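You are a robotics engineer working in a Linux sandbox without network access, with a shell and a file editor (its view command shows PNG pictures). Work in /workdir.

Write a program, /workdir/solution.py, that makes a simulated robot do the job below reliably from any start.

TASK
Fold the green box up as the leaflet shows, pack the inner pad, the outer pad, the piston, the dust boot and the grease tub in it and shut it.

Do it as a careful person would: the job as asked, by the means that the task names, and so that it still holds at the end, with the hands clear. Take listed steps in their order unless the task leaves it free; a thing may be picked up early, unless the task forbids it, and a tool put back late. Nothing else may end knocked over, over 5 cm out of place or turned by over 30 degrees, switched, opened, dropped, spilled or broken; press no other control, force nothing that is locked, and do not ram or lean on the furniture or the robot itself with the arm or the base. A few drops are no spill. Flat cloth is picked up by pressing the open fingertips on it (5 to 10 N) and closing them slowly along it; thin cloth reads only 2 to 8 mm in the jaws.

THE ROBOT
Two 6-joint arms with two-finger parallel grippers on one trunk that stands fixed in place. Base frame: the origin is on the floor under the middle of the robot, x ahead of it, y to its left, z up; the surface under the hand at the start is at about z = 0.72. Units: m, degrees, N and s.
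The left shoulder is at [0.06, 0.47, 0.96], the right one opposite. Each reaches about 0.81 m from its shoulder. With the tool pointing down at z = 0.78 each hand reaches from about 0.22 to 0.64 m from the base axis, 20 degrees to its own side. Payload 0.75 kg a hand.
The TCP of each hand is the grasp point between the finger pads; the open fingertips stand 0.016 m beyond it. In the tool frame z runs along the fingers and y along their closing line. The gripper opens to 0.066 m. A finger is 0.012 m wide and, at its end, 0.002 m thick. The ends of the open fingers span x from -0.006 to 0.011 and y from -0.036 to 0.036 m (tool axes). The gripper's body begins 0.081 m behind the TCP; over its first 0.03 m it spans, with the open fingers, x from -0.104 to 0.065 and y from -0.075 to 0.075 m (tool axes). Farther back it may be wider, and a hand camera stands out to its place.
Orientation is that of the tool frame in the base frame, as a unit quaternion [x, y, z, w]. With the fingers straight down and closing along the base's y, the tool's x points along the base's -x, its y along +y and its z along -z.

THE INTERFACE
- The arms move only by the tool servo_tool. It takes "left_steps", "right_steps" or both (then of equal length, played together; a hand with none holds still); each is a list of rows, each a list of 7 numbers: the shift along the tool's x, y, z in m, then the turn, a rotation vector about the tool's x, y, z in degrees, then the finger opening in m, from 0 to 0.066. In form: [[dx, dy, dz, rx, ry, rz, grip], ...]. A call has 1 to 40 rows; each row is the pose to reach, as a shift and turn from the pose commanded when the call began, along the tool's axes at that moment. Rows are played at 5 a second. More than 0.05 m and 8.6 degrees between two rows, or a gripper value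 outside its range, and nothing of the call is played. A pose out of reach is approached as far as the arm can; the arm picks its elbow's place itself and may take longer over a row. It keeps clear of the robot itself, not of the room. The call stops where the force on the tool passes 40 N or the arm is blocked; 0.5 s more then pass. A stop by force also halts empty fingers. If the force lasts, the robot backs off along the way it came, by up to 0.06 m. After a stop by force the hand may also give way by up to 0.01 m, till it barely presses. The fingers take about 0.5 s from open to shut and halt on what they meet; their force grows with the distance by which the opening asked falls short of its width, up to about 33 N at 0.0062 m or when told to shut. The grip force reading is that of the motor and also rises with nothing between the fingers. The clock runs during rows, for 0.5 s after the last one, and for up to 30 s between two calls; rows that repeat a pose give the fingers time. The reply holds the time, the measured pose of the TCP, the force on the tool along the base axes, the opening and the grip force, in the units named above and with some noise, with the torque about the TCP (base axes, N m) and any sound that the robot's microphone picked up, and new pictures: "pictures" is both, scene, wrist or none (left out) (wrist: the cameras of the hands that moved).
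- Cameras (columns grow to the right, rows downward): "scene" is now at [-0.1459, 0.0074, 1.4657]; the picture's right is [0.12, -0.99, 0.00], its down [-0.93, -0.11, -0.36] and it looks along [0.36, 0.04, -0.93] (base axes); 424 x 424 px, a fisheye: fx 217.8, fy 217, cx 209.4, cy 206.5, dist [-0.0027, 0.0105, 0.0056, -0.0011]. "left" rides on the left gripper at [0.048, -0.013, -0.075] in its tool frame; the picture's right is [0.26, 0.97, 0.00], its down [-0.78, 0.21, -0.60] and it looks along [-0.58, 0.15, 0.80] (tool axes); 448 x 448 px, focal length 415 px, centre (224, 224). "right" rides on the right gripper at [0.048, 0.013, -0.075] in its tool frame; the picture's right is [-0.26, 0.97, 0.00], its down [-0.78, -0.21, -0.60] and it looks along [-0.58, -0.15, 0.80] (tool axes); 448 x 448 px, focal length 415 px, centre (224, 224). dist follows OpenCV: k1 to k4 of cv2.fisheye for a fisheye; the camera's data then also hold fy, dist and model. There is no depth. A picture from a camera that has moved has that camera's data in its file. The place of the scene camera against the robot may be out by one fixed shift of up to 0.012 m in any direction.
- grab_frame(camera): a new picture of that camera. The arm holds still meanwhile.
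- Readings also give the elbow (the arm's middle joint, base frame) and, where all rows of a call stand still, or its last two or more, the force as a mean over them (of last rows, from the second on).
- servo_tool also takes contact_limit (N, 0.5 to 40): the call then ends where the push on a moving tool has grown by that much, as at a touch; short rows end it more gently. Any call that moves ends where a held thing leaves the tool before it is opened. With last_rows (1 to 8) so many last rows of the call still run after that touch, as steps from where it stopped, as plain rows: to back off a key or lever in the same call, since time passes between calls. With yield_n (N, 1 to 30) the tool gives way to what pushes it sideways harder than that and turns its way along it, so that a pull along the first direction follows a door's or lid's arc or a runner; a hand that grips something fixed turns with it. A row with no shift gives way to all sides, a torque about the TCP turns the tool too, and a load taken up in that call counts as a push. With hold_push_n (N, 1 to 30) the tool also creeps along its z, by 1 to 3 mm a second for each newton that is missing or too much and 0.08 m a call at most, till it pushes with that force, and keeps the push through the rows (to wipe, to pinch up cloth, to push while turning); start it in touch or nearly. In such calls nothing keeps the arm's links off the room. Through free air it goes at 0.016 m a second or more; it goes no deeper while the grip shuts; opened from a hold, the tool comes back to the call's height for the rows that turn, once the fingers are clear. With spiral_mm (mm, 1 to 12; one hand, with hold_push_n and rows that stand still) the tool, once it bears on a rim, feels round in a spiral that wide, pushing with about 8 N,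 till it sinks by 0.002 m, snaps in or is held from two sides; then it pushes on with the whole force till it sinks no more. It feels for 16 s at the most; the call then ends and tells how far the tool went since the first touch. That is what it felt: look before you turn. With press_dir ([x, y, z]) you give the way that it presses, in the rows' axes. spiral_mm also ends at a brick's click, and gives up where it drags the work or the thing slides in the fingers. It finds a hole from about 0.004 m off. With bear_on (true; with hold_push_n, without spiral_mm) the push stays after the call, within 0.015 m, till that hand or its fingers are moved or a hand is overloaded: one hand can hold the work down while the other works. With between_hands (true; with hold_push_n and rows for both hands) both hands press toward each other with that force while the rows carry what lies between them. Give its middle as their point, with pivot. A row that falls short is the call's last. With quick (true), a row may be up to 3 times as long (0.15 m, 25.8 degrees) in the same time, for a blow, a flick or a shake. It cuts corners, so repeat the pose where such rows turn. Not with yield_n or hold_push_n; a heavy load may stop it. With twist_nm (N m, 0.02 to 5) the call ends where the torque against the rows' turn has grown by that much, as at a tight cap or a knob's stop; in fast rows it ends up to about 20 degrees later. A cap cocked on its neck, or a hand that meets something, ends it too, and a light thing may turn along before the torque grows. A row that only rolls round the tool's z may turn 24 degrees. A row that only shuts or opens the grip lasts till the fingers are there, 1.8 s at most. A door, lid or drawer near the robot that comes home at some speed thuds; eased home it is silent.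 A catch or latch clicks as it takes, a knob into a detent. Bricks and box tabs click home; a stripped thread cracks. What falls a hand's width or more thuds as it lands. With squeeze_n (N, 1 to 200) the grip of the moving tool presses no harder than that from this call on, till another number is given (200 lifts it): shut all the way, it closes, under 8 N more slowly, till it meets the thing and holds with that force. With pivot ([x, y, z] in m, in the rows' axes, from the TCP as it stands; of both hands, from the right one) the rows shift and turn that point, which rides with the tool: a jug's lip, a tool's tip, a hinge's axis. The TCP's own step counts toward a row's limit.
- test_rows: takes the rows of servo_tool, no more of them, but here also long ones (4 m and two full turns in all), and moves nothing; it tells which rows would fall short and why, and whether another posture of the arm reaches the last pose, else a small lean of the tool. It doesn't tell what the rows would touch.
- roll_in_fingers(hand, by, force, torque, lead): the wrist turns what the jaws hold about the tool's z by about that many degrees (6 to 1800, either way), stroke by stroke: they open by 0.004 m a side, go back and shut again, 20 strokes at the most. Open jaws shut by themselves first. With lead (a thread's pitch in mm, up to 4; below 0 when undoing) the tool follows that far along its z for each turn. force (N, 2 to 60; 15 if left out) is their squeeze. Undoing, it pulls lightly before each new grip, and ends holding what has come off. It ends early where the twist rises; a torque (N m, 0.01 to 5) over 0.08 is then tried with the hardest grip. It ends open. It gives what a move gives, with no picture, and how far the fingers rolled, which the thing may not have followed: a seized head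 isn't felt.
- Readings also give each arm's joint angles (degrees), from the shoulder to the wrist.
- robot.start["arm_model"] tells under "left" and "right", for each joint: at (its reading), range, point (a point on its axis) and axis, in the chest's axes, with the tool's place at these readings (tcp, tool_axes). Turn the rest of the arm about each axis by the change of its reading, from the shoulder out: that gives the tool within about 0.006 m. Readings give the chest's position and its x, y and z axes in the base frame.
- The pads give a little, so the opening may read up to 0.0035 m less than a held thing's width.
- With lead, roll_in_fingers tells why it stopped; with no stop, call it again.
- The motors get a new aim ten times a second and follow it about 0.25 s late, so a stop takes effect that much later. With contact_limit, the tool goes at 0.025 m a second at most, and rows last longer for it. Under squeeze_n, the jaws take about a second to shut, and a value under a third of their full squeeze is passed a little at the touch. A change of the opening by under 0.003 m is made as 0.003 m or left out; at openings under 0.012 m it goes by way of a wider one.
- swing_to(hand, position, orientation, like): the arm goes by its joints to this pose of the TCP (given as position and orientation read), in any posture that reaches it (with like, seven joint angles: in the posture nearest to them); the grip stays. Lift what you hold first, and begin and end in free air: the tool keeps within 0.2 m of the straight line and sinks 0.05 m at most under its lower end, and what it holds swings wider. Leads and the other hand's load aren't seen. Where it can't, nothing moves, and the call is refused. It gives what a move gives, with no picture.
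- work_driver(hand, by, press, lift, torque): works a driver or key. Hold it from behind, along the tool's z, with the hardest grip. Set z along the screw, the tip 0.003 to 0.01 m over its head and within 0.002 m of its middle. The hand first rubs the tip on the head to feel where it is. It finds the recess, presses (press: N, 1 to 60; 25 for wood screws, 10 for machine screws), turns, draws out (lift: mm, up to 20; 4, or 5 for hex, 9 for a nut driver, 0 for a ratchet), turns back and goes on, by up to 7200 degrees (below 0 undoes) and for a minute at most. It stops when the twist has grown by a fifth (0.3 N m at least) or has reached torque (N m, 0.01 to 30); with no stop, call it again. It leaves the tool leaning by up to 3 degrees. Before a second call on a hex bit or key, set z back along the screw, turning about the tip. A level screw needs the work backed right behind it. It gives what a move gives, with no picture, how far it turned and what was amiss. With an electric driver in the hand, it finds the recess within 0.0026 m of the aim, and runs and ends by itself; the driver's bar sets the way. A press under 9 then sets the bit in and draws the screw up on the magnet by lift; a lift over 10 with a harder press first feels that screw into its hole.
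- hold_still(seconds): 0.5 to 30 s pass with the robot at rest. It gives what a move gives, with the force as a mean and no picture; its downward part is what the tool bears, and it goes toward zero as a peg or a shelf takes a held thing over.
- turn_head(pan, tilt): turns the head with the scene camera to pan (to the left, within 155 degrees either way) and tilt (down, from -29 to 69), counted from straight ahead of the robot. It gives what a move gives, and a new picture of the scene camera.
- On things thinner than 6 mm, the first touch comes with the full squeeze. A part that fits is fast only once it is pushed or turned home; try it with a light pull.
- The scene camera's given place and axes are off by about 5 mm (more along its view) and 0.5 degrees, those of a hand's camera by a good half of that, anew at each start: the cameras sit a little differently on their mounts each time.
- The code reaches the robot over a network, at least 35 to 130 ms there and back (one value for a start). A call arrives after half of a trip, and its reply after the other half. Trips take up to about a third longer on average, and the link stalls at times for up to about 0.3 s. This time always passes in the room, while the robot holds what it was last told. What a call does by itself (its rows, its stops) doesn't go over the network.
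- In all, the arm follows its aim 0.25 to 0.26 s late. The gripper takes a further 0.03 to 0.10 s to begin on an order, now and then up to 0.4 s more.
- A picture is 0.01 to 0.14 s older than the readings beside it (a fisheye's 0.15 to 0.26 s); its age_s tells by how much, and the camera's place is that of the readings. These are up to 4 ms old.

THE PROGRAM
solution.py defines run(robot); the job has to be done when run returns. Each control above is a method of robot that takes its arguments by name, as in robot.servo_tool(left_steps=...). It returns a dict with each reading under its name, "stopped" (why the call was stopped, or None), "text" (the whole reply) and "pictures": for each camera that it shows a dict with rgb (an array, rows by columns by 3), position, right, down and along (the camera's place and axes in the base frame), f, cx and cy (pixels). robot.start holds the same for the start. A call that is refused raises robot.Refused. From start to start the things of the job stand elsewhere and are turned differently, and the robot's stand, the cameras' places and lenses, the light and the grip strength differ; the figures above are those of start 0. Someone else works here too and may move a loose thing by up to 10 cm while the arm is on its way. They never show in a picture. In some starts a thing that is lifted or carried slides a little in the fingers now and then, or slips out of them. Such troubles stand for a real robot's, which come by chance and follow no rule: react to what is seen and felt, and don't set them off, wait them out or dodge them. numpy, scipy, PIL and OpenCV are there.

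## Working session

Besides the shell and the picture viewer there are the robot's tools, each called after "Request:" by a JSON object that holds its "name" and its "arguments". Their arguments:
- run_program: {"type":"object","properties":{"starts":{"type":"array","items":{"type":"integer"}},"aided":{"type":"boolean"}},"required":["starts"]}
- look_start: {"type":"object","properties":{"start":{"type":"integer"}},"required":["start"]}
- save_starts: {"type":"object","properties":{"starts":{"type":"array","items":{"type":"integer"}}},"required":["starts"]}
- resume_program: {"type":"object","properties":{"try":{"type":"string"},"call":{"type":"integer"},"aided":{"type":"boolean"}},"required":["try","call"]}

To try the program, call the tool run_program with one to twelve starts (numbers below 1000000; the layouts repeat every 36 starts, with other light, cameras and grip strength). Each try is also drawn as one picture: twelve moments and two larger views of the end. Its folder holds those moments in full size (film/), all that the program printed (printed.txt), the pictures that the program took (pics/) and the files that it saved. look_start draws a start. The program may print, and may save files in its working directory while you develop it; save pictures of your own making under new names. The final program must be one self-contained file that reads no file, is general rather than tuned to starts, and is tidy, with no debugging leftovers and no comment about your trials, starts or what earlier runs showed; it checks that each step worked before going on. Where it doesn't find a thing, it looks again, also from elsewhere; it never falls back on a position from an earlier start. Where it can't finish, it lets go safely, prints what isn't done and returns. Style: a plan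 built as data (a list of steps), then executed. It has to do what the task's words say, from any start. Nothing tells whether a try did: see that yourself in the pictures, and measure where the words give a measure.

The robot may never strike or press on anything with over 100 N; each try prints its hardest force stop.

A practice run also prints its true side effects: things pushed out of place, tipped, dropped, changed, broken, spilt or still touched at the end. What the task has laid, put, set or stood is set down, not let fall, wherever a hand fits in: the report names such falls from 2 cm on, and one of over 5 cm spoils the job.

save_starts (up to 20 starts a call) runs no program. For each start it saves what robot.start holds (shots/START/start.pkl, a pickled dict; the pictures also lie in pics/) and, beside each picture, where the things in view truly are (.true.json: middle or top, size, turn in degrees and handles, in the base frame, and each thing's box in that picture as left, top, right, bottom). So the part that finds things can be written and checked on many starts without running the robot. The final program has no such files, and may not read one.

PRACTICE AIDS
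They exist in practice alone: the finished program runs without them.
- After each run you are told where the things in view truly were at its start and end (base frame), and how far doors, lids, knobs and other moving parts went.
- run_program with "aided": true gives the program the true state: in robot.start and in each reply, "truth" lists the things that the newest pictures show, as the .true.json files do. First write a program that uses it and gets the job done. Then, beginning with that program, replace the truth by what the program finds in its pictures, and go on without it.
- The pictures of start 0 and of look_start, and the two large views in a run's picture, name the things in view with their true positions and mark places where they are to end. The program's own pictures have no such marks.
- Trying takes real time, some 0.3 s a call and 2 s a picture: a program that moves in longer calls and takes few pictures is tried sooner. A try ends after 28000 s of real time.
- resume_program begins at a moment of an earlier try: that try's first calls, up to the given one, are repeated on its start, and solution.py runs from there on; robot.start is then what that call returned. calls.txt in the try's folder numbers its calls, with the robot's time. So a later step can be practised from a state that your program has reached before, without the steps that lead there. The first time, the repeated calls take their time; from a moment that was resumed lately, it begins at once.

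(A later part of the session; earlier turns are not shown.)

```bash
cd /workdir && cat src/n_ears.py
```

```text
# ---------------------------------------------------------------- folding an ear in
# An ear's axes: origin at the foot of its hinge, x along the side wall, y into the box, z up the hinge.
# One finger sweeps round the hinge behind the ear, and then pinches it to the wall against the other.

EAR_TOP = .0457


def ear_axes(room, name):
    side = PANELS[name][0]
    across, along = np.sign(PANELS[side][1][0]), -np.sign(PANELS[name][1][1])
    T = room.box @ panel_frames(room.angles)[side]
    return apply(T, (PANELS[side][1][0], PANELS[name][1][1], CARD / 2)), T[:3, :3] @ np.array([along * EY, EZ, across * EX]).T


def ear_stroke(foot, axes, z, side, start, goal, radius=.035, depth=.016):
    """The stroke that takes an ear from start to goal and back until it stands free."""
    wall, inward, up = axes.T
    R = tool_pose(np.zeros(3), z, side * inward * (1, 1, 0))[:3, :3]
    pusher, other = (finger_end(depth) * (1, s, 1) @ R.T for s in (side, -side))
    closing = side * R[:, 1]

    def pushing(angle, gap):
        c, s = np.cos(np.radians(angle)), np.sin(np.radians(angle))
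        along, behind = -c * wall + s * inward, -s * wall - c * inward
        out = np.interp(angle, (-50, 0), (.025, radius))
        tip = foot + up * (EAR_TOP - depth) + along * (out - (pusher @ along).mean()) + behind * (CARD / 2 + gap - (pusher @ behind).min())
        return tip, (np.dot(tip - foot, inward) + (other @ inward).max() + CARD / 2) / np.dot(closing, inward)

    def at(angle, gap=0., height=0.):
        tip, width = pushing(angle, gap)
        if angle < 90:
            width = pushing(min(90, angle + 40), gap)[1]
        width = np.clip(width + np.interp(angle, (100, 135), (.012, -.001)), 0, WIDE)
        return frame(R, tip + EZ * height - R @ (TIP + EY * side * width / 2)), width

    first = min(start, 0) if start < 40 else start
    ways = [at(first, .008, .05), at(first, .008, -.004)] + [at(a, 0, np.interp(a, (40, 110), (-.004, 0))) for a in np.arange(first, goal, 11.)] + [at(goal)]
    stroke = [Way(pose, width, step=.01 if k else .025) for k, (pose, width) in enumerate(ways)]
    stroke[-1].grip, stroke[-1].wait = 0., 3
    return stroke + [Way(*at(a, gap, height), step=.015) for a, gap, height in ((160, 0, 0), (140, 0, 0), (120, 0, 0), (100, .002, 0), (90, .004, .005), (90, .004, .05))]


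def ear_options(room, name, goal=172):
    foot, axes = ear_axes(room, name)
    outward, wall = unit(-axes[:, 1] * (1, 1, 0)), axes[:, 0]
    options = []
    for tilt in (8, 0, -8):
        for lean in (-16, -24, -32, -39):
            z = -unit(EZ + outward * np.tan(np.radians(tilt)) + wall * np.tan(np.radians(lean)))
            options += [(abs(lean) / 20 + (8 - tilt) / 16, ear_stroke(foot, axes, z, side, room.angles.get(name, 0.), goal)) for side in (1, -1)]
    return options, (name, PANELS[name][0])


def ear_hold(room, name):
    x, y, _ = np.sign(PANELS[name][1])
    holder, spots = 'right' if y > 0 else 'left', [(x * .1045, -y * far) for far in (.055, .04, .028, .015)]
    return holder, hold_options(room, holder, spots, -y * EY, backing=True), ('floor', *SIDES), [ear_options(room, name)]


def fold_ear(room, name, least=74):
    """One hand holds the floor and backs the side wall, and the other takes the ear round."""
    side = PANELS[name][0]
    room.angles[side] = 84.
    holding = ear_hold(room, name)
    hand = OTHER[holding[0]]
    hold(room, *holding)
    for _ in range(4):
        inspect(room, hand, (name,))
        if room.angles[name] >= least:
            return let_go(room, OTHER[hand])
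        stroke = room.best(hand, *ear_options(room, name), name)
        room.travel(hand, stroke[0].pose, stroke[0].grip)
        if room.rig.follow(hand, stroke[1:-12]) and room.rig.follow(hand, stroke[-12:-6], squeeze_n=12):
            sync(room.rig, room, name, hand)  # DEV
            room.rig.follow(hand, stroke[-6:], squeeze_n=200)
        back_off(room, hand)
        room.expect(**{name: 90.})
    raise Trouble('it does not stay in')


def upright_options(room, name):
    """Strokes that push a side wall in until its ears stand on the floor."""
    outward, options = np.sign(PANELS[name][1][0]) * EX, []
    for along in (-.04, -.015, .015, .04):
        for lean in LEANS:
            for tilt in (10, 0):
                for y in (EY, -EY):
                    R = tool_pose(np.zeros(3), -(EZ + outward * np.tan(np.radians(tilt)) + EY * np.tan(np.radians(lean))), y)[:3, :3]
                    shut = np.vstack([finger_end(.015 / -R[2, 2]) * (1, s, 1) for s in (1, -1)]) @ R.T
                    far, near = (room.box @ frame(R, outward * (x - (shut @ outward).min()) + (0, along, .032) - R @ TIP) for x in (.124, .099))
                    options.append((abs(lean) / 20 + (10 - tilt) / 10, [Way(raised(far, .05), 0.), Way(far, 0.), Way(near, 0., room.box[:3, :3] @ outward * -2, .004, wait=4),
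                                                                         Way(far, 0., step=.005), Way(raised(far, .05), 0.)]))
    return options, (name,)


def upright_hold(room, name):
    return 'left', hold_options(room, 'left', [(0, .04), (0, 0)], EY), ('floor',), [upright_options(room, name)]


def set_upright(room, name, least=87):
    """A side wall stays where it is left, within some degrees, and must not lean out when the inner wall comes down over its ear."""
    if name not in room.unsure and room.angles[name] >= 90:
        return
    hold(room, *upright_hold(room, name))
    inspect(room, 'right', (name,))
    for _ in range(3):
        stroke = room.best('right', *upright_options(room, name), name)
        room.travel('right', stroke[0].pose, 0.)
        room.rig.follow('right', stroke[1:2])
        room.rig.settle('right')
        sync(room.rig, room, 'far', 'right')  # DEV
        room.rig.follow('right', stroke[2:3])
        sync(room.rig, room, 'near', 'right')  # DEV
        room.rig.follow('right', stroke[3:])
        room.expect(**{name: 91.})
        inspect(room, 'right', (name,))
        if room.angles[name] >= least:
            return let_go(room, 'left')
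    raise Trouble('it leans out')
```

```bash
cd /workdir && cat runs/073_start2/out.txt | cut -c1-220 | tail -120
```

```text
sideR right [-0.    0.53 -0.85] cost 3.36 slack 11 gap 15 q [  46.   54.   55.   28.   51. -146.]
341 far        tip 137 -15 33.9 miss 1.4 0.2 1.9 F 16 16 -9 w 0.0 g 25 | fearR 85.0 sideR 76.9 | 314 61 721 y1 t0
342 near       tip 113 -14 35.8 miss 3.0 0.9 3.8 F 19 17 -8 w 0.0 g 25 | sideR 92.0 | 314 61 721 y1 t0
345  fit 133 0.82 moved -1 1 -0.1 err 8 1 -0.3 sideR 85(86) | 
sideR right [-0.    0.28 -0.96] cost 3.24 slack 7 gap 12 q [  48.   59.   42.   11.   69. -132.]
350 far        tip 134 -39 31.8 miss -0.2 0.6 -0.2 F 19 21 -8 w 0.0 g 25 | sideR 86.2 | 314 61 721 y1 t0
351 near       tip 113 -42 33.1 miss 3.1 -1.7 1.1 F 21 20 -8 w 0.0 g 25 | sideR 92.0 | 314 61 721 y0 t0
354  fit 134 0.81 moved -1 -1 -0.3 err 8 0 -0.2 sideR 85(86) | 
sideR right [ 0.    0.28 -0.96] cost 3.10 slack 8 gap 12 q [  48.   58.   43.   11.   68. -132.]
356 far        tip 134 -40 32.6 miss -0.7 0.4 0.6 F 2 4 4 w 0.0 g 25 | sideR 86.2 | 314 60 721 y0 t0
357 near       tip 113 -40 33.5 miss 3.6 0.0 1.5 F 21 21 -8 w 0.0 g 25 | sideR 92.0 | 313 60 721 y0 t0
360  fit 131 0.80 moved 0 -1 -0.3 err 8 0 -0.2 sideR 86(86) | 
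stand the right side upright: it leans out
head 0.82 229 226 0.97 5
367  fit 211 0.89 moved 2 -2 -0.0 err 10 -2 -0.3  | 
== 11 stand the right side upright | call 367 t 786
pair cost 3.13 left [-0.   -0.41 -0.91]
head 0.71 168 171 0.95 4
373  fit 159 0.81 moved -1 1 -0.0 err 9 -1 -0.4 sideR 86(86) | fearR 89(85)
sideR right [ 0.    0.28 -0.96] cost 3.11 slack 8 gap 12 q [  48.   57.   44.   11.   68. -132.]
378 far        tip 135 -40 33.9 miss 0.4 0.0 1.9 F -19 -20 3 w 0.0 g 25 | sideR 86.2 | 314 60 721 y0 t0
379 near       tip 112 -39 34.2 miss 2.0 0.7 2.2 F 20 21 -7 w 0.0 g 25 | sideR 92.0 | 314 60 721 y0 t0
382  fit 136 0.83 moved -1 1 -0.1 err 8 1 -0.3 sideR 85(86) | 
sideR right [ 0.    0.28 -0.96] cost 2.98 slack 9 gap 12 q [  48.   57.   44.   11.   67. -132.]
387 far        tip 134 -42 29.8 miss -0.4 -1.7 -2.2 F -4 -4 3 w 0.0 g 25 | sideR 86.2 | 314 60 721 y0 t0
388 near       tip 112 -39 35.5 miss 2.8 1.0 3.5 F 21 21 -7 w 0.0 g 24 | sideR 92.0 | 314 60 721 y0 t0
391  fit 139 0.86 moved 0 -0 -0.1 err 8 1 -0.3 sideR 86(86) | 
sideR right [ 0.    0.28 -0.96] cost 2.95 slack 9 gap 12 q [  48.   57.   44.   11.   67. -132.]
393 far        tip 135 -41 32.7 miss 0.4 -0.5 0.7 F 3 3 4 w 0.0 g 26 | sideR 86.2 | 314 60 721 y0 t0
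394 near       tip 112 -39 35.2 miss 2.4 1.2 3.2 F 20 20 -7 w 0.0 g 25 | sideR 92.0 | 314 60 721 y0 t0
397  fit 132 0.79 moved -0 -0 -0.1 err 8 1 -0.4 sideR 85(86) | 
stand the right side upright: it leans out
head 0.82 226 226 0.96 5
404  fit 209 0.86 moved 2 -2 -0.0 err 10 -1 -0.3  | 
== 11 stand the right side upright | call 404 t 849
head 0.61 137 133 0.91 4
slide {'left': [2.0, -2.0], 'right': [1.0, 0.0]}
slide {'left': [3.0, -2.0], 'right': [1.0, -0.0]}
slide {'left': [3.0, -1.0], 'right': [1.0, -0.0]}
416  fit 250 0.74 moved 2 1 -0.2 err 11 -1 -0.3  | 
pair cost 3.19 left [-0.   -0.41 -0.91]
head 0.7 169 168 0.97 6
422  fit 157 0.80 moved -2 -0 -0.0 err 9 -1 -0.3 sideR 86(86) | 
sideR right [ 0.    0.28 -0.96] cost 3.04 slack 8 gap 12 q [  48.   57.   44.   11.   68. -132.]
426 far        tip 134 -40 30.9 miss -0.1 -0.1 -1.1 F 9 9 -7 w 0.0 g 25 | sideR 86.1 | 311 62 721 y0 t0
427 near       tip 112 -38 35.5 miss 2.1 1.7 3.5 F 18 17 -7 w 0.0 g 24 | sideR 92.0 | 311 62 721 y0 t0
430  fit 139 0.83 moved -0 1 0.2 err 8 0 -0.2 sideR 86(86) | 
sideR right [ 0.    0.28 -0.96] cost 3.04 slack 8 gap 12 q [  48.   58.   44.   11.   68. -132.]
434 far        tip 134 -40 31.7 miss -0.5 0.3 -0.3 F 13 16 -8 w 0.0 g 24 | sideR 86.2 | 311 62 721 y0 t0
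435 near       tip 112 -38 35.8 miss 2.4 1.7 3.8 F 20 19 -8 w 0.0 g 24 | sideR 92.0 | 311 61 721 y0 t0
438  fit 139 0.85 moved 0 0 -0.2 err 8 1 -0.3 sideR 86(86) | 
sideR right [ 0.    0.28 -0.96] cost 3.02 slack 8 gap 12 q [  48.   57.   44.   11.   68. -132.]
443 far        tip 133 -41 29.6 miss -1.7 -0.5 -2.4 F -9 -11 3 w 0.0 g 24 | sideR 86.2 | 311 61 721 y0 t0
444 near       tip 112 -37 36.2 miss 2.3 2.6 4.2 F 21 21 -8 w 0.0 g 24 | sideR 92.0 | 311 61 721 y0 t0
447  fit 146 0.88 moved 0 -0 -0.1 err 8 1 -0.2 sideR 86(86) | 
stand the right side upright: it leans out
head 0.81 228 227 0.97 5
454  fit 214 0.90 moved 2 -2 -0.1 err 10 -2 -0.3  | 
== 11 stand the right side upright | call 454 t 936
pair cost 3.09 left [-0.   -0.41 -0.91]
head 0.7 169 169 0.97 6
460  fit 156 0.80 moved -1 1 -0.0 err 8 -0 -0.4 sideR 86(86) | 
sideR right [ 0.    0.28 -0.96] cost 2.99 slack 9 gap 12 q [  48.   57.   44.   11.   67. -132.]
464 far        tip 135 -39 32.2 miss 0.0 1.1 0.2 F 3 4 4 w 0.0 g 25 | sideR 86.2 | 312 61 721 y0 t0
465 near       tip 112 -40 35.3 miss 2.3 0.2 3.3 F 21 20 -6 w 0.0 g 26 | sideR 92.0 | 312 60 721 y0 t0
468  fit 136 0.81 moved -1 -0 0.0 err 8 0 -0.2 sideR 86(86) | 
sideR right [ 0.    0.28 -0.96] cost 2.91 slack 9 gap 12 q [  48.   57.   45.   11.   67. -132.]
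473 far        tip 134 -39 31.9 miss -0.4 1.2 -0.1 F -11 -13 4 w 0.0 g 25 | sideR 86.2 | 312 60 721 y0 t0
474 near       tip 112 -39 35.9 miss 2.3 0.7 3.9 F 20 19 -7 w 0.0 g 25 | sideR 92.0 | 312 60 721 y0 t0
477  fit 143 0.88 moved -0 -0 -0.2 err 8 0 -0.3 sideR 86(86) | 
sideR right [ 0.    0.28 -0.96] cost 2.86 slack 9 gap 12 q [  48.   57.   45.   11.   67. -132.]
479 far        tip 134 -40 32.4 miss -0.2 0.4 0.4 F -2 -1 4 w 0.0 g 25 | sideR 86.2 | 312 60 721 y0 t0
480 near       tip 112 -39 35.6 miss 2.6 1.5 3.6 F 21 21 -8 w 0.0 g 25 | sideR 92.0 | 311 60 721 y0 t0
483  fit 139 0.83 moved 0 -0 -0.0 err 8 0 -0.3 sideR 86(86) | 
stand the right side upright: it leans out
head 0.81 226 227 0.97 5
490  fit 211 0.91 moved 3 -2 -0.1 err 11 -2 -0.4  | 
== 11 stand the right side upright | call 490 t 998
pair cost 2.97 left [-0.01 -0.41 -0.91]
head 0.71 166 170 0.93 3
496  fit 158 0.81 moved -2 0 -0.0 err 9 -1 -0.4 sideR 86(86) | 
sideR right [ 0.    0.28 -0.96] cost 2.84 slack 9 gap 12 q [  48.   56.   46.   11.   67. -132.]
498 far        tip 134 -40 32.1 miss -0.2 -0.2 0.1 F 3 4 5 w 0.0 g 25 | bearL 86.2 sideR 86.2 | 312 59 721 y0 t0
499 near       tip 111 -39 35.4 miss 1.9 0.8 3.4 F 19 20 -7 w 0.0 g 24 | sideR 92.0 | 312 59 721 y-1 t0
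502  fit 142 0.85 moved -1 1 0.0 err 8 1 -0.2 sideR 86(86) | 
sideR right [ 0.    0.28 -0.96] cost 2.81 slack 9 gap 12 q [  48.   56.   46.   11.   67. -132.]
507 far        tip 134 -40 31.3 miss -0.1 0.1 -0.7 F -16 -19 3 w 0.0 g 25 | sideR 86.2 | 312 59 721 y-1 t0
508 near       tip 112 -38 36.7 miss 2.3 2.3 4.7 F 18 18 -7 w 0.0 g 25 | sideR 92.0 | 312 59 721 y-1 t0
511  fit 141 0.84 moved 0 -0 -0.0 err 8 1 -0.3 sideR 86(86) | 
sideR right [ 0.    0.28 -0.96] cost 2.79 slack 9 gap 12 q [  48.   56.   46.   11.   66. -132.]
514 far        tip 135 -39 31.4 miss -0.0 0.9 -0.6 F 19 23 -6 w 0.0 g 26 | sideR 86.2 | 312 58 721 y-1 t0
515 near       tip 112 -39 35.3 miss 2.7 0.9 3.3 F 21 19 -8 w 0.0 g 24 | fearL 85.6 sideR 92.0 | 312 58 721 y-1 t0
518  fit 138 0.82 moved -0 -1 -0.2 err 8 0 -0.3 sideR 86(86) | 
stand the right side upright: it leans out
head 0.82 228 228 0.97 5
525  fit 213 0.89 moved 2 -2 -0.1 err 11 -1 -0.3  | 
== 11 stand the right side upright | call 525 t 1061
head 0.61 134 137 0.92 7
slide {'left': [0.0, -2.0], 'right': [3.0, -1.0]}
slide {'left': [1.0, -2.0], 'right': [4.0, -2.0]}
slide {'left': [2.0, -1.0], 'right': [3.0, -2.0]}
537  fit 227 0.73 moved 1 0 -0.2 err 11 -2 -0.2  | 
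pair cost 3.09 left [-0.   -0.41 -0.91]
head 0.7 169 168 0.98 6
543  fit 168 0.84 moved -2 0 -0.1 err 9 -1 -0.3 sideR 86(86) | 
sideR right [ 0.    0.28 -0.96] cost 2.96 slack 9 gap 12 q [  48.   57.   45.   11.   67. -132.]
548 far        tip 133 -39 33.4 miss -1.3 0.6 1.4 F -17 -18 3 w 0.0 g 24 | sideR 86.1 | 310 61 721 y0 t0
549 near       tip 111 -39 35.8 miss 1.8 1.5 3.8 F 19 17 -7 w 0.0 g 24 | sideR 92.0 | 310 61 721 y0 t0
552  fit 76 0.96 moved 1 0 0.1 err 10 0 -0.2 sideR 69(69) | 
sideR right [ 0.    0.53 -0.85] cost 3.19 slack 12 gap 12 q [  46.   53.   57.   28.   50. -146.]
556 far        tip 136 -15 31.1 miss 0.4 0.4 -0.9 F -8 -9 5 w 0.0 g 25 | sideR 69.1 | 310 61 721 y0 t0
557 near       tip 112 -13 36.7 miss 2.1 1.6 4.7 F 18 17 -8 w 0.0 g 25 | sideR 92.0 | 310 61 721 y0 t0
560  fit 138 0.84 moved -1 -0 -0.1 err 8 -0 -0.3 sideR 86(86) | 
sideR right [ 0.    0.28 -0.96] cost 2.89 slack 9 gap 12 q [  48.   57.   45.   11.   67. -132.]
563 far        tip 134 -39 32.2 miss -0.2 1.0 0.2 F 13 15 -7 w 0.0 g 25 | sideR 86.2 | 310 61 721 y0 t0
564 near       tip 112 -39 35.1 miss 2.4 1.3 3.1 F 19 19 -7 w 0.0 g 25 | sideR 92.0 | 310 60 721 y0 t0
567  fit 132 0.81 moved -0 0 -0.4 err 8 1 -0.4 sideR 85(86) | 
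stand the right side upright: it leans out
GAVE UP
573 END        |  | 310 60 721 y0 t0
```

```bash
cd /workdir && cat src/m_crease.py
```

```text
# ---------------------------------------------------------------- creasing a panel while the other hand holds its neighbour flat
# A crease's axes: origin on the table under the hinge, x toward the panel that stays flat, z up.
# A flat panel is first pinched up by its edge. Once it keeps a small angle, the outer finger gets under it and takes it along its arc.
# Card springs back, so it is bent too far and held there for some seconds.

LEANS = (0, -8, 8, -16, 16, -24, 24, -32, 32)
LEVELS = (-2.8, -2.3, -3.3, -1.8, -2.8, -1.2, -2.5)
YIELD, CREASE_MOMENT = 14., 1.25


def set_of(bend, held=False):
    """The angle that a crease keeps after it was bent this far."""
    return max(0., (.655 if held else .56) * (bend - YIELD))


def crease_axes(name, along):
    """A crease's axes in the flat blank, at a distance along its hinge."""
    _, point, axis, _ = PANELS[name]
    return frame(np.array([np.cross(axis, EZ), axis, EZ]).T, point * (1, 1, 0) + axis * along)


def crease_size(name):
    """How far a panel stands out from its hinge, and the force at its edge that bends it."""
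    outline = PANELS[name][3]
    corners = apply(inv(crease_axes(name, 0)), np.c_[outline, np.zeros(len(outline))])
    length = -corners[:, 0].min()
    return length, CREASE_MOMENT * np.ptp(corners[:, 1]) / length


def face_point(radius, angle):
    """A point of a folded panel's outer face, in its crease's axes."""
    c, s = np.cos(np.radians(angle)), np.sin(np.radians(angle))
    return vec(-radius * c - CARD / 2 * s, 0, CARD / 2 + radius * s - CARD / 2 * c)


def jaw_pose(crease, point, tilt, width, lean, side, finger):
    """The tool's pose with its inner (1) or outer (-1) fingertip at a point. It tilts about the hinge, and leans along it."""
    z = turn(EY, tilt) @ turn(EX, lean) @ -EZ
    lowest = .0047 * abs(np.sin(np.radians(lean)))
    return crease @ tool_pose(point + turn(EY, tilt) @ EZ * lowest, z, side * turn(EY, tilt) @ EX, side * finger, width)


def pinch_stroke(crease, length, start, lean, side, level, goal=40.):
    """The outer fingertip slides up to the panel's edge, the inner one presses the flat neighbour, and the hand squeezes and tilts about that one."""
    inner = vec(WIDE - .0015 + face_point(length, start)[0], 0, CARD)
    touch, push = crease[:3, :3] @ (3.5, 0, -3), crease[:3, :3] @ (5, 0, -17)

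    def reach(bend):
        x, _, z = face_point(length, bend) - inner
        return np.degrees(np.arctan2(z, -x)), np.hypot(x, z)

    def at(tilt, width, back=0., height=0.):
        return jaw_pose(crease, inner + (-back, 0, height), tilt, width, lean, side, 1)

    above, near, down = (at(level, WIDE, .005, height) for height in (.065, .01, 0))
    path = [(reach(bend)[0] - reach(start)[0] + level, reach(bend)[1]) for bend in start + (goal - start) * vec(0, .04, .1, .2, .36, .56, .78, 1)]
    over = [Way(at(tilt, width), width - min(.006 + .003 * k, .015), push, .02, width, wait=2 * (k in (0, 7))) for k, (tilt, width) in enumerate(path)]
    tilt, width = path[-1]
    return ([Way(above, WIDE), Way(near, WIDE)],
            [Way(down, WIDE, step=.004), Way(down, WIDE, touch * (0, 0, 1)), Way(at(level, WIDE), WIDE, touch, .002, wait=1), Way(at(level, WIDE), WIDE, push, wait=1), *over],
            [Way(at(tilt, width, 0, .004), width - .006, width=width), Way(at(tilt, WIDE, 0, .01), WIDE, wait=1), Way(at(tilt, WIDE, 0, .02), WIDE),
             Way(raised(near, .025), WIDE)])


def rub_stroke(crease, length, force, lean, side, goal):
    """The outer fingertip comes down on the table, bears on the panel's edge and takes it up by friction."""
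    def at(point, bend=0.):
        return jaw_pose(crease, point, -4 + .25 * bend, WIDE, lean, side, -1)

    def push(size, slant):
        return crease[:3, :3] @ turn(EY, slant) @ EX * size

    foot = vec(-length - .007, 0, 0)
    up = [Way(at(foot), WIDE, push(4, 90), .004, wait=1), Way(at(foot + EX * .007), WIDE, push(1.6 * force, 35), .003, wait=2)]
    up += [Way(at(face_point(length, bend), bend), WIDE, push(force * np.interp(bend, (22, 48), (1.65, 1.3)), 0), .005) for bend in np.linspace(4, goal, 9)]
    up[-1].wait = 2
    return ([Way(at(foot + EZ * .07), WIDE), Way(at(foot + EZ * .01), WIDE)], up,
            [Way(at(face_point(length, goal) + (-.022, 0, .005), goal), WIDE), Way(at(foot + EZ * .05), WIDE)])


def arc_stroke(crease, length, force, start, goal, tilt, lean, side):
    """The outer finger gets under the panel's edge, takes it along its arc, and lets it come back."""
    first = np.clip(face_point(length, start)[2] - .001, .004, .012)

    def at(bend, gap=0., height=0.):
        overlap = np.interp(bend, (30, 80), (first, .012))
        by_edge = face_point(length, bend) + overlap * (turn(EY, tilt) @ (.1, 0, -1))
        by_tip = face_point(length - overlap, bend)
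        point = by_edge + (by_tip - by_edge) * np.interp(bend - tilt, (80, 95), (0, 1))
        return jaw_pose(crease, point + (-gap, 0, height), tilt, WIDE, lean, side, -1)

    def push(bend):
        size = np.interp(bend, (0, 35, 70, 130), (2.5 + force, 3.5 + force, 2 + force, 1.4 * force))
        return crease[:3, :3] @ turn(EY, max(0, bend - 90)) @ EX * size

    angles = [a for a in (*range(11, 50, 7), *range(54, 180, 9)) if start + 3 < a < goal - 3] + [goal]
    up = [Way(at(start, .008), WIDE, step=.006), Way(at(start), WIDE, push(start) * (start < 30), .004, wait=1)]
    up += [Way(at(bend), WIDE, push(bend), .006 if bend < 40 else .012) for bend in angles]
    rest = max(set_of(goal), start, 30)
    back = [Way(at(bend), WIDE, push(bend) * (bend - rest) / (goal - rest), .015) for bend in np.arange(goal - 15, rest, -15)]
    return [Way(at(start, .008, .05), WIDE), Way(at(start, .008, .008), WIDE)], up, back + [Way(at(rest, .008), WIDE), Way(at(rest, .008, .05), WIDE)]


def play(room, hand, parts, linger=0., squeeze=200):
    """Plays a stroke of three parts: the way there, the work, and, after holding the card bent for a while, the way back."""
    rig, (toward, work, back) = room.rig, parts
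    room.travel(hand, toward[0].pose, toward[0].grip)
    rig.follow(hand, toward[1:])
    rig.settle(hand)
    done = rig.follow(hand, work, squeeze_n=squeeze)
    sync(rig, room, 'work', hand)  # DEV
    if done and linger:
        done = rig.press_home(hand, work[-1].force, linger)
        sync(rig, room, 'held', hand)  # DEV
    if not done:
        back = [Way(rig.arm[hand].aim, back[-1].grip, wait=1), Way(raised(rig.arm[hand].aim, .05), back[-1].grip)]
    return rig.follow(hand, back, squeeze_n=200) and done


def lift_options(room, name, alongs, level):
    start, length = np.clip(room.angles.get(name, 0.), 0, 4), crease_size(name)[0]
    return [(abs(lean) / 8 + .2 * k, pinch_stroke(room.box @ crease_axes(name, along), length, start, lean, side, level))
            for k, along in enumerate(alongs) for lean in LEANS[:7] for side in (1, -1)], (name, PANELS[name][0])


def arc_options(room, name, alongs, goal):
    start = max(3., room.angles.get(name, 0.))
    return [(abs(lean) / 20 + .2 * k + abs(tilt + 5) / 8, arc_stroke(room.box @ crease_axes(name, along), *crease_size(name), start, goal, tilt, lean, side))
            for k, along in enumerate(alongs) for tilt in (-5, -2) for lean in LEANS for side in (1, -1)], (name, PANELS[name][0])


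def crease_hold(room, name, spots, alongs, goal, *_):
    jobs = [lift_options(room, name, alongs, LEVELS[0]), arc_options(room, name, alongs, goal)]
    return 'right', hold_options(room, 'right', spots, -EY), (PANELS[name][0],), jobs


def crease(room, name, spots, alongs, goal, linger, least):
    """The right hand holds the panel's neighbour at one of some spots. The left one bends the panel until it keeps the least angle."""
    hold(room, *crease_hold(room, name, spots, alongs, goal))
    for level in LEVELS:
        inspect(room, 'left', (name,))
        if room.angles[name] >= least:
            return let_go(room, 'right')
        if room.angles[name] < 4:
            play(room, 'left', room.best('left', *lift_options(room, name, alongs, level), name), squeeze=13)
            room.expect(**{name: 12.})
        else:
            play(room, 'left', room.best('left', *arc_options(room, name, alongs, goal), name), linger)
            room.expect(**{name: set_of(goal, linger > 4)}, **{ear: -25. for ear in EARS if PANELS[ear][0] == name})
    raise Trouble('it does not stay up')
```

```bash
cd /workdir && grep -n "== \|side" runs/073_start2/out.txt | cut -c1-200 | head -70
```

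```text
1:== 0 find the blank | call 0 t 0
3:== 1 find the parts | call 27 t 53
5:== 2 find room for the work | call 43 t 85
6:stage side [0.36 0.11] cost 4.5
11:== 3 clear the parts out of the way | call 44 t 116
30:== 4 fold the right side up | call 100 t 215
49:144  fit 142 0.84 moved 0 2 -0.1 err 10 -0 -0.3 sideR 0(0) | 
50:sideR left [-0.05 -0.   -1.  ] cost 0.03 slack 16 gap 20 q [ 35.  47.  66.   1.  72. -54.]
51:147 work       tip 109 54 12.0 miss -2.7 4.1 -4.9 F 15 -9 4 w 44.5 g 0 | sideR 5.2 | 353 112 721 y4 t0
52:150  fit 146 0.88 moved -1 3 2.2 err 13 0 -0.1 sideR 6(5) | 
53:sideR left [-0.09 -0.01 -1.  ] cost 0.03 slack 17 gap 27 q [ 34.  48.  66.   3.  72. -53.]
54:155 work       tip 41 47 23.1 miss 4.7 -2.9 4.0 F 6 -4 13 w 66.0 g 0 | bearR -1.7 fearR -1.7 sideR 135.5 | 348 115 721 y7 t0
55:161 held       tip 37 47 19.5 miss 1.2 -2.8 0.4 F 4 3 16 w 66.0 g 0 | bearR -27.4 fearR -27.4 sideR 146.2 | 348 115 721 y7 t0
56:164  fit 67 0.94 moved -5 5 2.4 err 13 2 -0.7 sideR 89(86) fearR 35(-10)? bearR -8(-10)? | 
57:== 5 fold the left side up | call 168 t 355
68:196  fit 129 0.96 moved 1 -1 0.1 err 11 -1 -0.3 sideL 0(0) bearR -60(-10)? | 
69:sideL left [ 0.05  0.   -1.  ] cost 0.02 slack 22 gap 12 q [ 59.  29. 101.  -4.  52. -29.]
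70:201 work       tip -117 51 15.3 miss -5.0 0.8 -1.6 F -21 11 22 w 53.3 g 11 | bearR -9.9 sideL 35.3 sideR 85.2 | 406 61 721 y1 t0
71:204  fit 183 0.93 moved -1 -1 -0.1 err 10 -1 -0.4 sideL 12(12) bearR -60(-99)? | 
72:sideL left [ 0.09  0.   -1.  ] cost 0.00 slack 29 gap 15 q [ 60.  30. 102.  -7.  49. -26.]
73:210 work       tip -37 50 25.3 miss -1.1 0.1 6.1 F -15 14 19 w 66.0 g 1 | bearL -13.2 fearL -13.3 fearR -9.9 sideL 142.1 | 410 59 721 y0 t0
74:216 held       tip -33 50 18.6 miss 3.5 0.2 -0.5 F -10 10 11 w 66.0 g 0 | bearL -62.9 fearL -63.0 sideL 156.1 | 410 59 721 y0 t0
75:219  fit 209 0.91 moved 5 -1 -1.1 err 11 -1 -0.3 sideL 91(92) fearL -32(-32) bearL -32(-32) bearR -60(-10)? | 
76:== 6 fold the left back ear in | call 224 t 468
81:232 bearL      tip -99 35 31.6 miss 0.5 -1.2 0.1 F -3 3 5 w 8.6 g 7 | bearL 172.0 fearL -32.0 sideL 86.8 | 410 59 721 y-1 t0
83:== 7 fold the left front ear in | call 239 t 508
88:247 fearL      tip -104 -36 32.1 miss -0.2 0.8 -0.3 F -4 -7 6 w 12.5 g 0 | bearL 86.7 fearL 170.6 sideL 82.4 | 410 58 721 y-1 t0
90:== 8 stand the left side upright | call 255 t 550
93:260  fit 200 0.84 moved -1 1 0.5 err 9 -0 -0.1 sideL 81(81) | 
94:sideL right [ 0.17 -0.   -0.98] cost 0.05 slack 20 gap 21 q [ 69.  43.  70. -11.  64.  77.]
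95:265 far        tip -131 -40 34.7 miss 0.9 0.1 2.7 F -1 -1 3 w 0.0 g 24 | fearL 86.1 sideL 81.3 | 411 58 721 y-1 t0
96:266 near       tip -109 -39 31.8 miss -2.2 1.1 -0.2 F -10 -19 4 w 0.0 g 24 | sideL 92.0 | 411 58 721 y-1 t0
97:269  fit 216 0.80 moved 0 1 -0.2 err 9 1 -0.3 sideL 92(92) | 
98:== 9 fold the right back ear in | call 273 t 587
103:284  fit 214 0.87 moved 16 -4 -0.2 err 10 -1 -0.4  | sideL 73(92)
108:296  fit 194 0.80 moved 3 1 0.0 err 10 -1 -0.5  | sideL 77(92) fearL 99(86)
113:306 bearR      tip 103 38 31.5 miss 0.7 0.6 0.1 F -11 11 2 w 7.5 g 20 | bearR 172.0 sideR 82.5 | 313 62 721 y1 t0
114:309  fit 122 0.82 moved 1 1 0.3 err 12 0 -0.3 bearR 89(88) | sideL 86(92) fearL 91(86)
115:== 10 fold the right front ear in | call 314 t 679
120:322 fearR      tip 104 -36 30.8 miss -0.9 -0.3 -0.8 F -13 -12 5 w 12.0 g 1 | bearR 87.6 fearR 168.1 sideR 78.8 | 313 62 721 y1 t0
122:== 11 stand the right side upright | call 330 t 720
125:335  fit 140 0.85 moved -0 -0 -0.2 err 9 -1 -0.4 sideR 78(77) | 
126:sideR right [-0.    0.53 -0.85] cost 3.36 slack 11 gap 15 q [  46.   54.   55.   28.   51. -146.]
127:341 far        tip 137 -15 33.9 miss 1.4 0.2 1.9 F 16 16 -9 w 0.0 g 25 | fearR 85.0 sideR 76.9 | 314 61 721 y1 t0
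128:342 near       tip 113 -14 35.8 miss 3.0 0.9 3.8 F 19 17 -8 w 0.0 g 25 | sideR 92.0 | 314 61 721 y1 t0
129:345  fit 133 0.82 moved -1 1 -0.1 err 8 1 -0.3 sideR 85(86) | 
130:sideR right [-0.    0.28 -0.96] cost 3.24 slack 7 gap 12 q [  48.   59.   42.   11.   69. -132.]
131:350 far        tip 134 -39 31.8 miss -0.2 0.6 -0.2 F 19 21 -8 w 0.0 g 25 | sideR 86.2 | 314 61 721 y1 t0
132:351 near       tip 113 -42 33.1 miss 3.1 -1.7 1.1 F 21 20 -8 w 0.0 g 25 | sideR 92.0 | 314 61 721 y0 t0
133:354  fit 134 0.81 moved -1 -1 -0.3 err 8 0 -0.2 sideR 85(86) | 
134:sideR right [ 0.    0.28 -0.96] cost 3.10 slack 8 gap 12 q [  48.   58.   43.   11.   68. -132.]
135:356 far        tip 134 -40 32.6 miss -0.7 0.4 0.6 F 2 4 4 w 0.0 g 25 | sideR 86.2 | 314 60 721 y0 t0
136:357 near       tip 113 -40 33.5 miss 3.6 0.0 1.5 F 21 21 -8 w 0.0 g 25 | sideR 92.0 | 313 60 721 y0 t0
137:360  fit 131 0.80 moved 0 -1 -0.3 err 8 0 -0.2 sideR 86(86) | 
138:stand the right side upright: it leans out
141:== 11 stand the right side upright | call 367 t 786
144:373  fit 159 0.81 moved -1 1 -0.0 err 9 -1 -0.4 sideR 86(86) | fearR 89(85)
145:sideR right [ 0.    0.28 -0.96] cost 3.11 slack 8 gap 12 q [  48.   57.   44.   11.   68. -132.]
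146:378 far        tip 135 -40 33.9 miss 0.4 0.0 1.9 F -19 -20 3 w 0.0 g 25 | sideR 86.2 | 314 60 721 y0 t0
147:379 near       tip 112 -39 34.2 miss 2.0 0.7 2.2 F 20 21 -7 w 0.0 g 25 | sideR 92.0 | 314 60 721 y0 t0
148:382  fit 136 0.83 moved -1 1 -0.1 err 8 1 -0.3 sideR 85(86) | 
149:sideR right [ 0.    0.28 -0.96] cost 2.98 slack 9 gap 12 q [  48.   57.   44.   11.   67. -132.]
150:387 far        tip 134 -42 29.8 miss -0.4 -1.7 -2.2 F -4 -4 3 w 0.0 g 25 | sideR 86.2 | 314 60 721 y0 t0
151:388 near       tip 112 -39 35.5 miss 2.8 1.0 3.5 F 21 21 -7 w 0.0 g 24 | sideR 92.0 | 314 60 721 y0 t0
152:391  fit 139 0.86 moved 0 -0 -0.1 err 8 1 -0.3 sideR 86(86) | 
153:sideR right [ 0.    0.28 -0.96] cost 2.95 slack 9 gap 12 q [  48.   57.   44.   11.   67. -132.]
154:393 far        tip 135 -41 32.7 miss 0.4 -0.5 0.7 F 3 3 4 w 0.0 g 26 | sideR 86.2 | 314 60 721 y0 t0
155:394 near       tip 112 -39 35.2 miss 2.4 1.2 3.2 F 20 20 -7 w 0.0 g 25 | sideR 92.0 | 314 60 721 y0 t0
156:397  fit 132 0.79 moved -0 -0 -0.1 err 8 1 -0.4 sideR 85(86) | 
157:stand the right side upright: it leans out
```

```bash
cd /workdir && cat src/s_plan.py src/r_stage.py src/z_run.py
```

```text
# ---------------------------------------------------------------- the plan

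class Step:
    """What is to be done, at which stage, and by which action; how near the box must be to that stage and how it is held there;
    the folds that the step makes, and those that it needs."""

    def __init__(self, what, stage, action, *arguments, within=.012, holding=None, makes=None, needs=None):
        self.what, self.stage, self.action, self.arguments = what, stage, action, arguments
        self.within, self.holding, self.makes, self.needs = within, holding, makes or {}, needs or {}


def crease_step(what, stage, name, spots, alongs, goal, linger, least):
    return Step(f'fold the {what} up', stage, crease, name, spots, alongs, goal, linger, least, holding=crease_hold, makes={name: least + 4.})


def ear_step(what, stage, name):
    return Step(f'fold the {what} in', stage, fold_ear, name, holding=ear_hold, makes={name: 90., PANELS[name][0]: 85.})


def upright_step(what, stage, name):
    return Step(f'stand the {what} upright', stage, set_upright, name, holding=upright_hold, makes={name: 90.})


SLOT_OF = {'inner pad': (-.043, -.022), 'outer pad': (-.04, .036), 'piston': (.069, .008), 'dust boot': (.033, -.026), 'grease tub': (.03, .038)}
PLAN = [
    Step('find the blank', None, get_bearings),
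    Step('find the parts', None, survey),
    Step('find room for the work', None, choose_stages),
    Step('clear the parts out of the way', None, set_aside),
    crease_step('right side', 'side', 'sideR', [(-.04, -.055), (-.02, -.055)], (-.05, -.03), 158, 9, 86),
    crease_step('left side', 'ears', 'sideL', [(.02, -.05), (.04, -.055)], (.05, .03), 158, 9, 86),
    ear_step('left back ear', 'ears', 'bearL'),
    ear_step('left front ear', 'ears', 'fearL'),
    upright_step('left side', 'ears', 'sideL'),
    ear_step('right back ear', 'front', 'bearR'),
    ear_step('right front ear', 'front', 'fearR'),
    upright_step('right side', 'front', 'sideR'),
    Step('fold the front wall up and roll the inner wall over', 'front', fold_front, holding=front_hold,
         makes={'front': 89.5, 'top': 80., 'inner': 100.}, needs={'fearL': 55, 'sideL': 85.5, 'fearR': 55, 'sideR': 85.5}),
    crease_step('left lid wing', 'wings', 'wingL', [(.04, .18), (0, .18)], (.03, .015), 154, 9, 84),
    crease_step('right lid wing', 'wings', 'wingR', [(-.04, .185), (0, .185)], (-.03, -.015), 154, 9, 84),
    crease_step('lid flap', 'wings', 'flap', [(-.06, .185), (-.03, .185)], (.06, .03), 125, 0, 50),
    *(Step(f'pack the {name}', 'lid', pack, name, SLOT_OF[name], within=.035) for name in PARTS),
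    Step('shut the lid', 'lid', shut_lid, within=.035, holding=lid_hold),
]
ATTEMPTS = 6


def hands_clear(room):
    """Takes both hands out of their work, the one that only holds it last."""
    for hand in sorted(HANDS, key=lambda hand: (room.rig.arm[hand].bearing, -room.rig.arm[hand].pose[2, 3])):
        back_off(room, hand)
        room.park(hand)


def take_stock(room, number):
    """After a trouble in a step: clears the hands, measures the box anew, and gives the number of the step to go on with."""
    step = PLAN[number]
    hands_clear(room)
    if step.stage is None:
        return number
    still_in_place(room)
    room.unsure |= set(step.needs)
    inspect(room, 'left')
    undone = [name for name, least in step.needs.items() if name not in room.unsure and room.angles[name] < least]
    room.unsure -= set(step.needs)
    return min((max(k for k in range(number) if name in PLAN[k].makes) for name in undone), default=number)


def carry_out(room, number=0):
    """Goes through the plan. Gives the number of the step that could not be done, or the plan's length."""
    failures, troubled = [0] * len(PLAN), False
    while number < len(PLAN) and failures[number] < ATTEMPTS:
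        try:
            if troubled:
                number = take_stock(room, number)
            step = PLAN[number]
            room.step = number; print(f'== {number} {step.what} | call {room.rig.robot.n} t {room.rig.reply["time"]:.0f}')  # DEV
            if step.stage:
                slide(room, step.stage, step.within / (2 if failures[number] > 1 else 1))
            step.action(room, *step.arguments)
            number, troubled = number + 1, False
            room.step = number; room.rig.wait(.5)  # DEV
        except (Trouble, room.rig.robot.Refused) as trouble:
            print(f'{PLAN[number].what}: {trouble}')
            failures[number] += 1
            troubled = True
    return number


# ---------------------------------------------------------------- where the box lies for each piece of the work

# The places of the floor's middle at which both arms work best, if nothing is in the way.
STAGES = {'side': (.36, .11), 'ears': (.417, .06), 'front': (.32, .06), 'wings': (.397, -.095), 'lid': (.34, -.01)}
SHIFTS = sorted((vec(x, y, 0) * .014 for x in range(-2, 6) for y in range(-2, 7)), key=np.linalg.norm)


def low_rim(angles):
    """Points along the outline of the box as it is folded so far."""
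    frames = panel_frames(angles)
    rims = [(name, a + (b - a) * s) for name, (*_, outline) in PANELS.items() for a, b in zip(outline, np.roll(outline, 1, 0)) for s in np.linspace(0, 1, 8)]
    return np.array([apply(frames[name], (*point, CARD)) for name, point in rims])


def place_cost(room, start, pose, rim):
    """What it costs to slide the box close by other things, or to have it near the bench's edge."""
    gaps = [room.bench.clearance(apply(blend(start, pose, s), rim)).min() for s in np.linspace(0, 1, 7)]
    return 400 * max(0, min(.014, gaps[0]) - min(gaps)) + 150 * max(0, .06 - room.bench.support(pose[:3, 3]))


def rehearse(room, steps, angles, limit):
    """The cost of the hardest of some steps, with the box where room has it; nothing moves."""
    worst = 0.
    for step in steps:
        if step.holding and worst < limit:
            room.angles = dict(angles)
            worst = max(worst, room.pair(*step.holding(room, *step.arguments))[0])
        angles = angles | step.makes
    return worst


def choose_stages(room, easy=4.5):
    """Finds the place for each stage, and how far each spot of the bench is from where the box, or a finger beside it, will be."""
    trial, angles, start, solids = Room(room.rig), {}, room.box, []
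    room.rig.room = room  # DEV
    trial.bench = room.bench
    for stage, middle in STAGES.items():
        steps, rim, best = [step for step in PLAN if step.stage == stage], low_rim(angles), (np.inf, None)
        poses = [frame(p=shift + (*middle, TABLE)) for shift in SHIFTS]
        costs = [20 * np.linalg.norm(shift) + place_cost(room, start, pose, rim) for shift, pose in zip(SHIFTS, poses)]
        for k in np.argsort(costs):
            if costs[k] + easy < best[0]:
                trial.box = poses[k]
                best = min(best, (costs[k] + max(easy, rehearse(trial, steps, angles, best[0] - costs[k])), poses[k]), key=lambda pair: pair[0])
        if best[1] is None:
            raise Trouble(f'no room for the work on the {stage}')
        print('stage', stage, best[1][:2, 3].round(3), 'cost %.1f' % best[0])  # DEV
        frames = panel_frames(angles)
        for s in np.linspace(0, 1, 7):
            solids += [block(blend(start, best[1], s) @ frames[name], (*outline.min(0), 0), (*outline.max(0), CARD)) for name, (*_, outline) in PANELS.items()]
        room.stages[stage] = start = best[1]
        for step in steps:
            angles = angles | step.makes
    solids.append(block(room.stages['front'], (-.06, -.22, 0), (.06, 0, CARD)))
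    room.work_area = room.bench.distances(solids)


def run(robot):
    room = Room(Rig(robot))
    done = carry_out(room)
    for _ in range(2):
        with suppress(Trouble, robot.Refused):
            hands_clear(room)
            break
    if done < len(PLAN):
        print('Not done:', '; '.join(step.what for step in PLAN[done:]) + '.')
    else:
        print('The box is folded, packed and shut.')
```

```bash
cd /workdir && for d in runs/072_start* runs/073_start*; do echo -n "$(basename $d): "; awk '/^== 4 |^== 5 |^== [0-9]+ fold the (right|left) side up/{f=1} /^== [0-9]+ fold the left back ear/{f=0} f' $d/out.txt | grep -A1 " held " | grep -o "side[RL] [0-9.]*\(([0-9-]*)\)\?\|fit [0-9]*" | tr '\n' ' '; echo; done
```

```text
072_start1: sideR 159.3 fit 150 sideR 93(93) sideL 158.6 fit 201 sideL 93(94) 
072_start11: sideR 149.1 fit 124 sideR 88(87) sideL 158.2 fit 215 sideL 93(94) 
072_start12: sideR 158.7 fit 133 sideR 92(92) sideL 158.5 fit 211 sideL 93(94) 
072_start13: sideR 158.6 fit 138 sideR 91(91) sideL 157.7 fit 187 sideL 93(93) 
072_start15: 
072_start16: sideR 159.2 fit 109 sideR 92(92) sideL 157.6 fit 182 sideL 92(93) 
072_start2: sideR 155.0 fit 135 sideR 89(89) sideL 156.0 fit 203 sideL 92(92) 
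072_start21: sideR 158.7 fit 138 sideR 91(91) sideL 156.4 fit 210 sideL 92(92) 
072_start31: sideR 151.7 fit 119 sideR 89(88) sideL 150.6 fit 200 sideL 88(89) 
072_start4: sideR 154.4 fit 132 sideR 89(89) sideL 151.6 fit 214 sideL 89(89) 
072_start6: sideR 153.1 fit 140 sideR 89(89) sideL 154.7 fit 213 sideL 90(91) 
072_start8: sideR 159.2 fit 143 sideR 93(93) sideL 157.0 fit 209 sideL 92(93) 
073_start15: sideR 159.2 fit 145 sideR 93(93) sideL 158.1 fit 208 sideL 93(93) 
073_start16: sideR 158.6 fit 128 sideR 92(91) sideL 151.3 fit 201 sideL 89(89) 
073_start18: sideR 150.8 fit 126 sideR 89(88) sideL 156.4 fit 216 sideL 91(92) 
073_start19: sideR 158.7 fit 146 sideR 92(91) sideL 156.8 fit 203 sideL 92(92) 
073_start2: sideR 146.2 fit 67 sideR 89(86) sideL 156.1 fit 209 sideL 91(92) 
073_start21: sideR 153.5 fit 143 sideR 89(89) sideL 155.4 fit 209 sideL 91(92) 
073_start22: sideR 155.1 fit 134 sideR 89(89) sideL 155.1 fit 198 sideL 91(91) 
073_start23: sideR 159.1 fit 141 sideR 93(93) sideL 157.6 fit 199 sideL 93(93) 
073_start25: sideR 152.3 fit 145 sideR 89(88) sideL 157.3 fit 213 sideL 92(92) 
073_start27: sideR 158.8 fit 135 sideR 92(92) sideL 154.7 fit 201 sideL 91(91) 
073_start29: sideR 158.6 fit 152 sideR 91(91) sideL 157.4 fit 215 sideL 92(93) 
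073_start6: sideR 150.7 fit 123 sideR 89(88) sideL 157.7 fit 198 sideL 93(93) 
```

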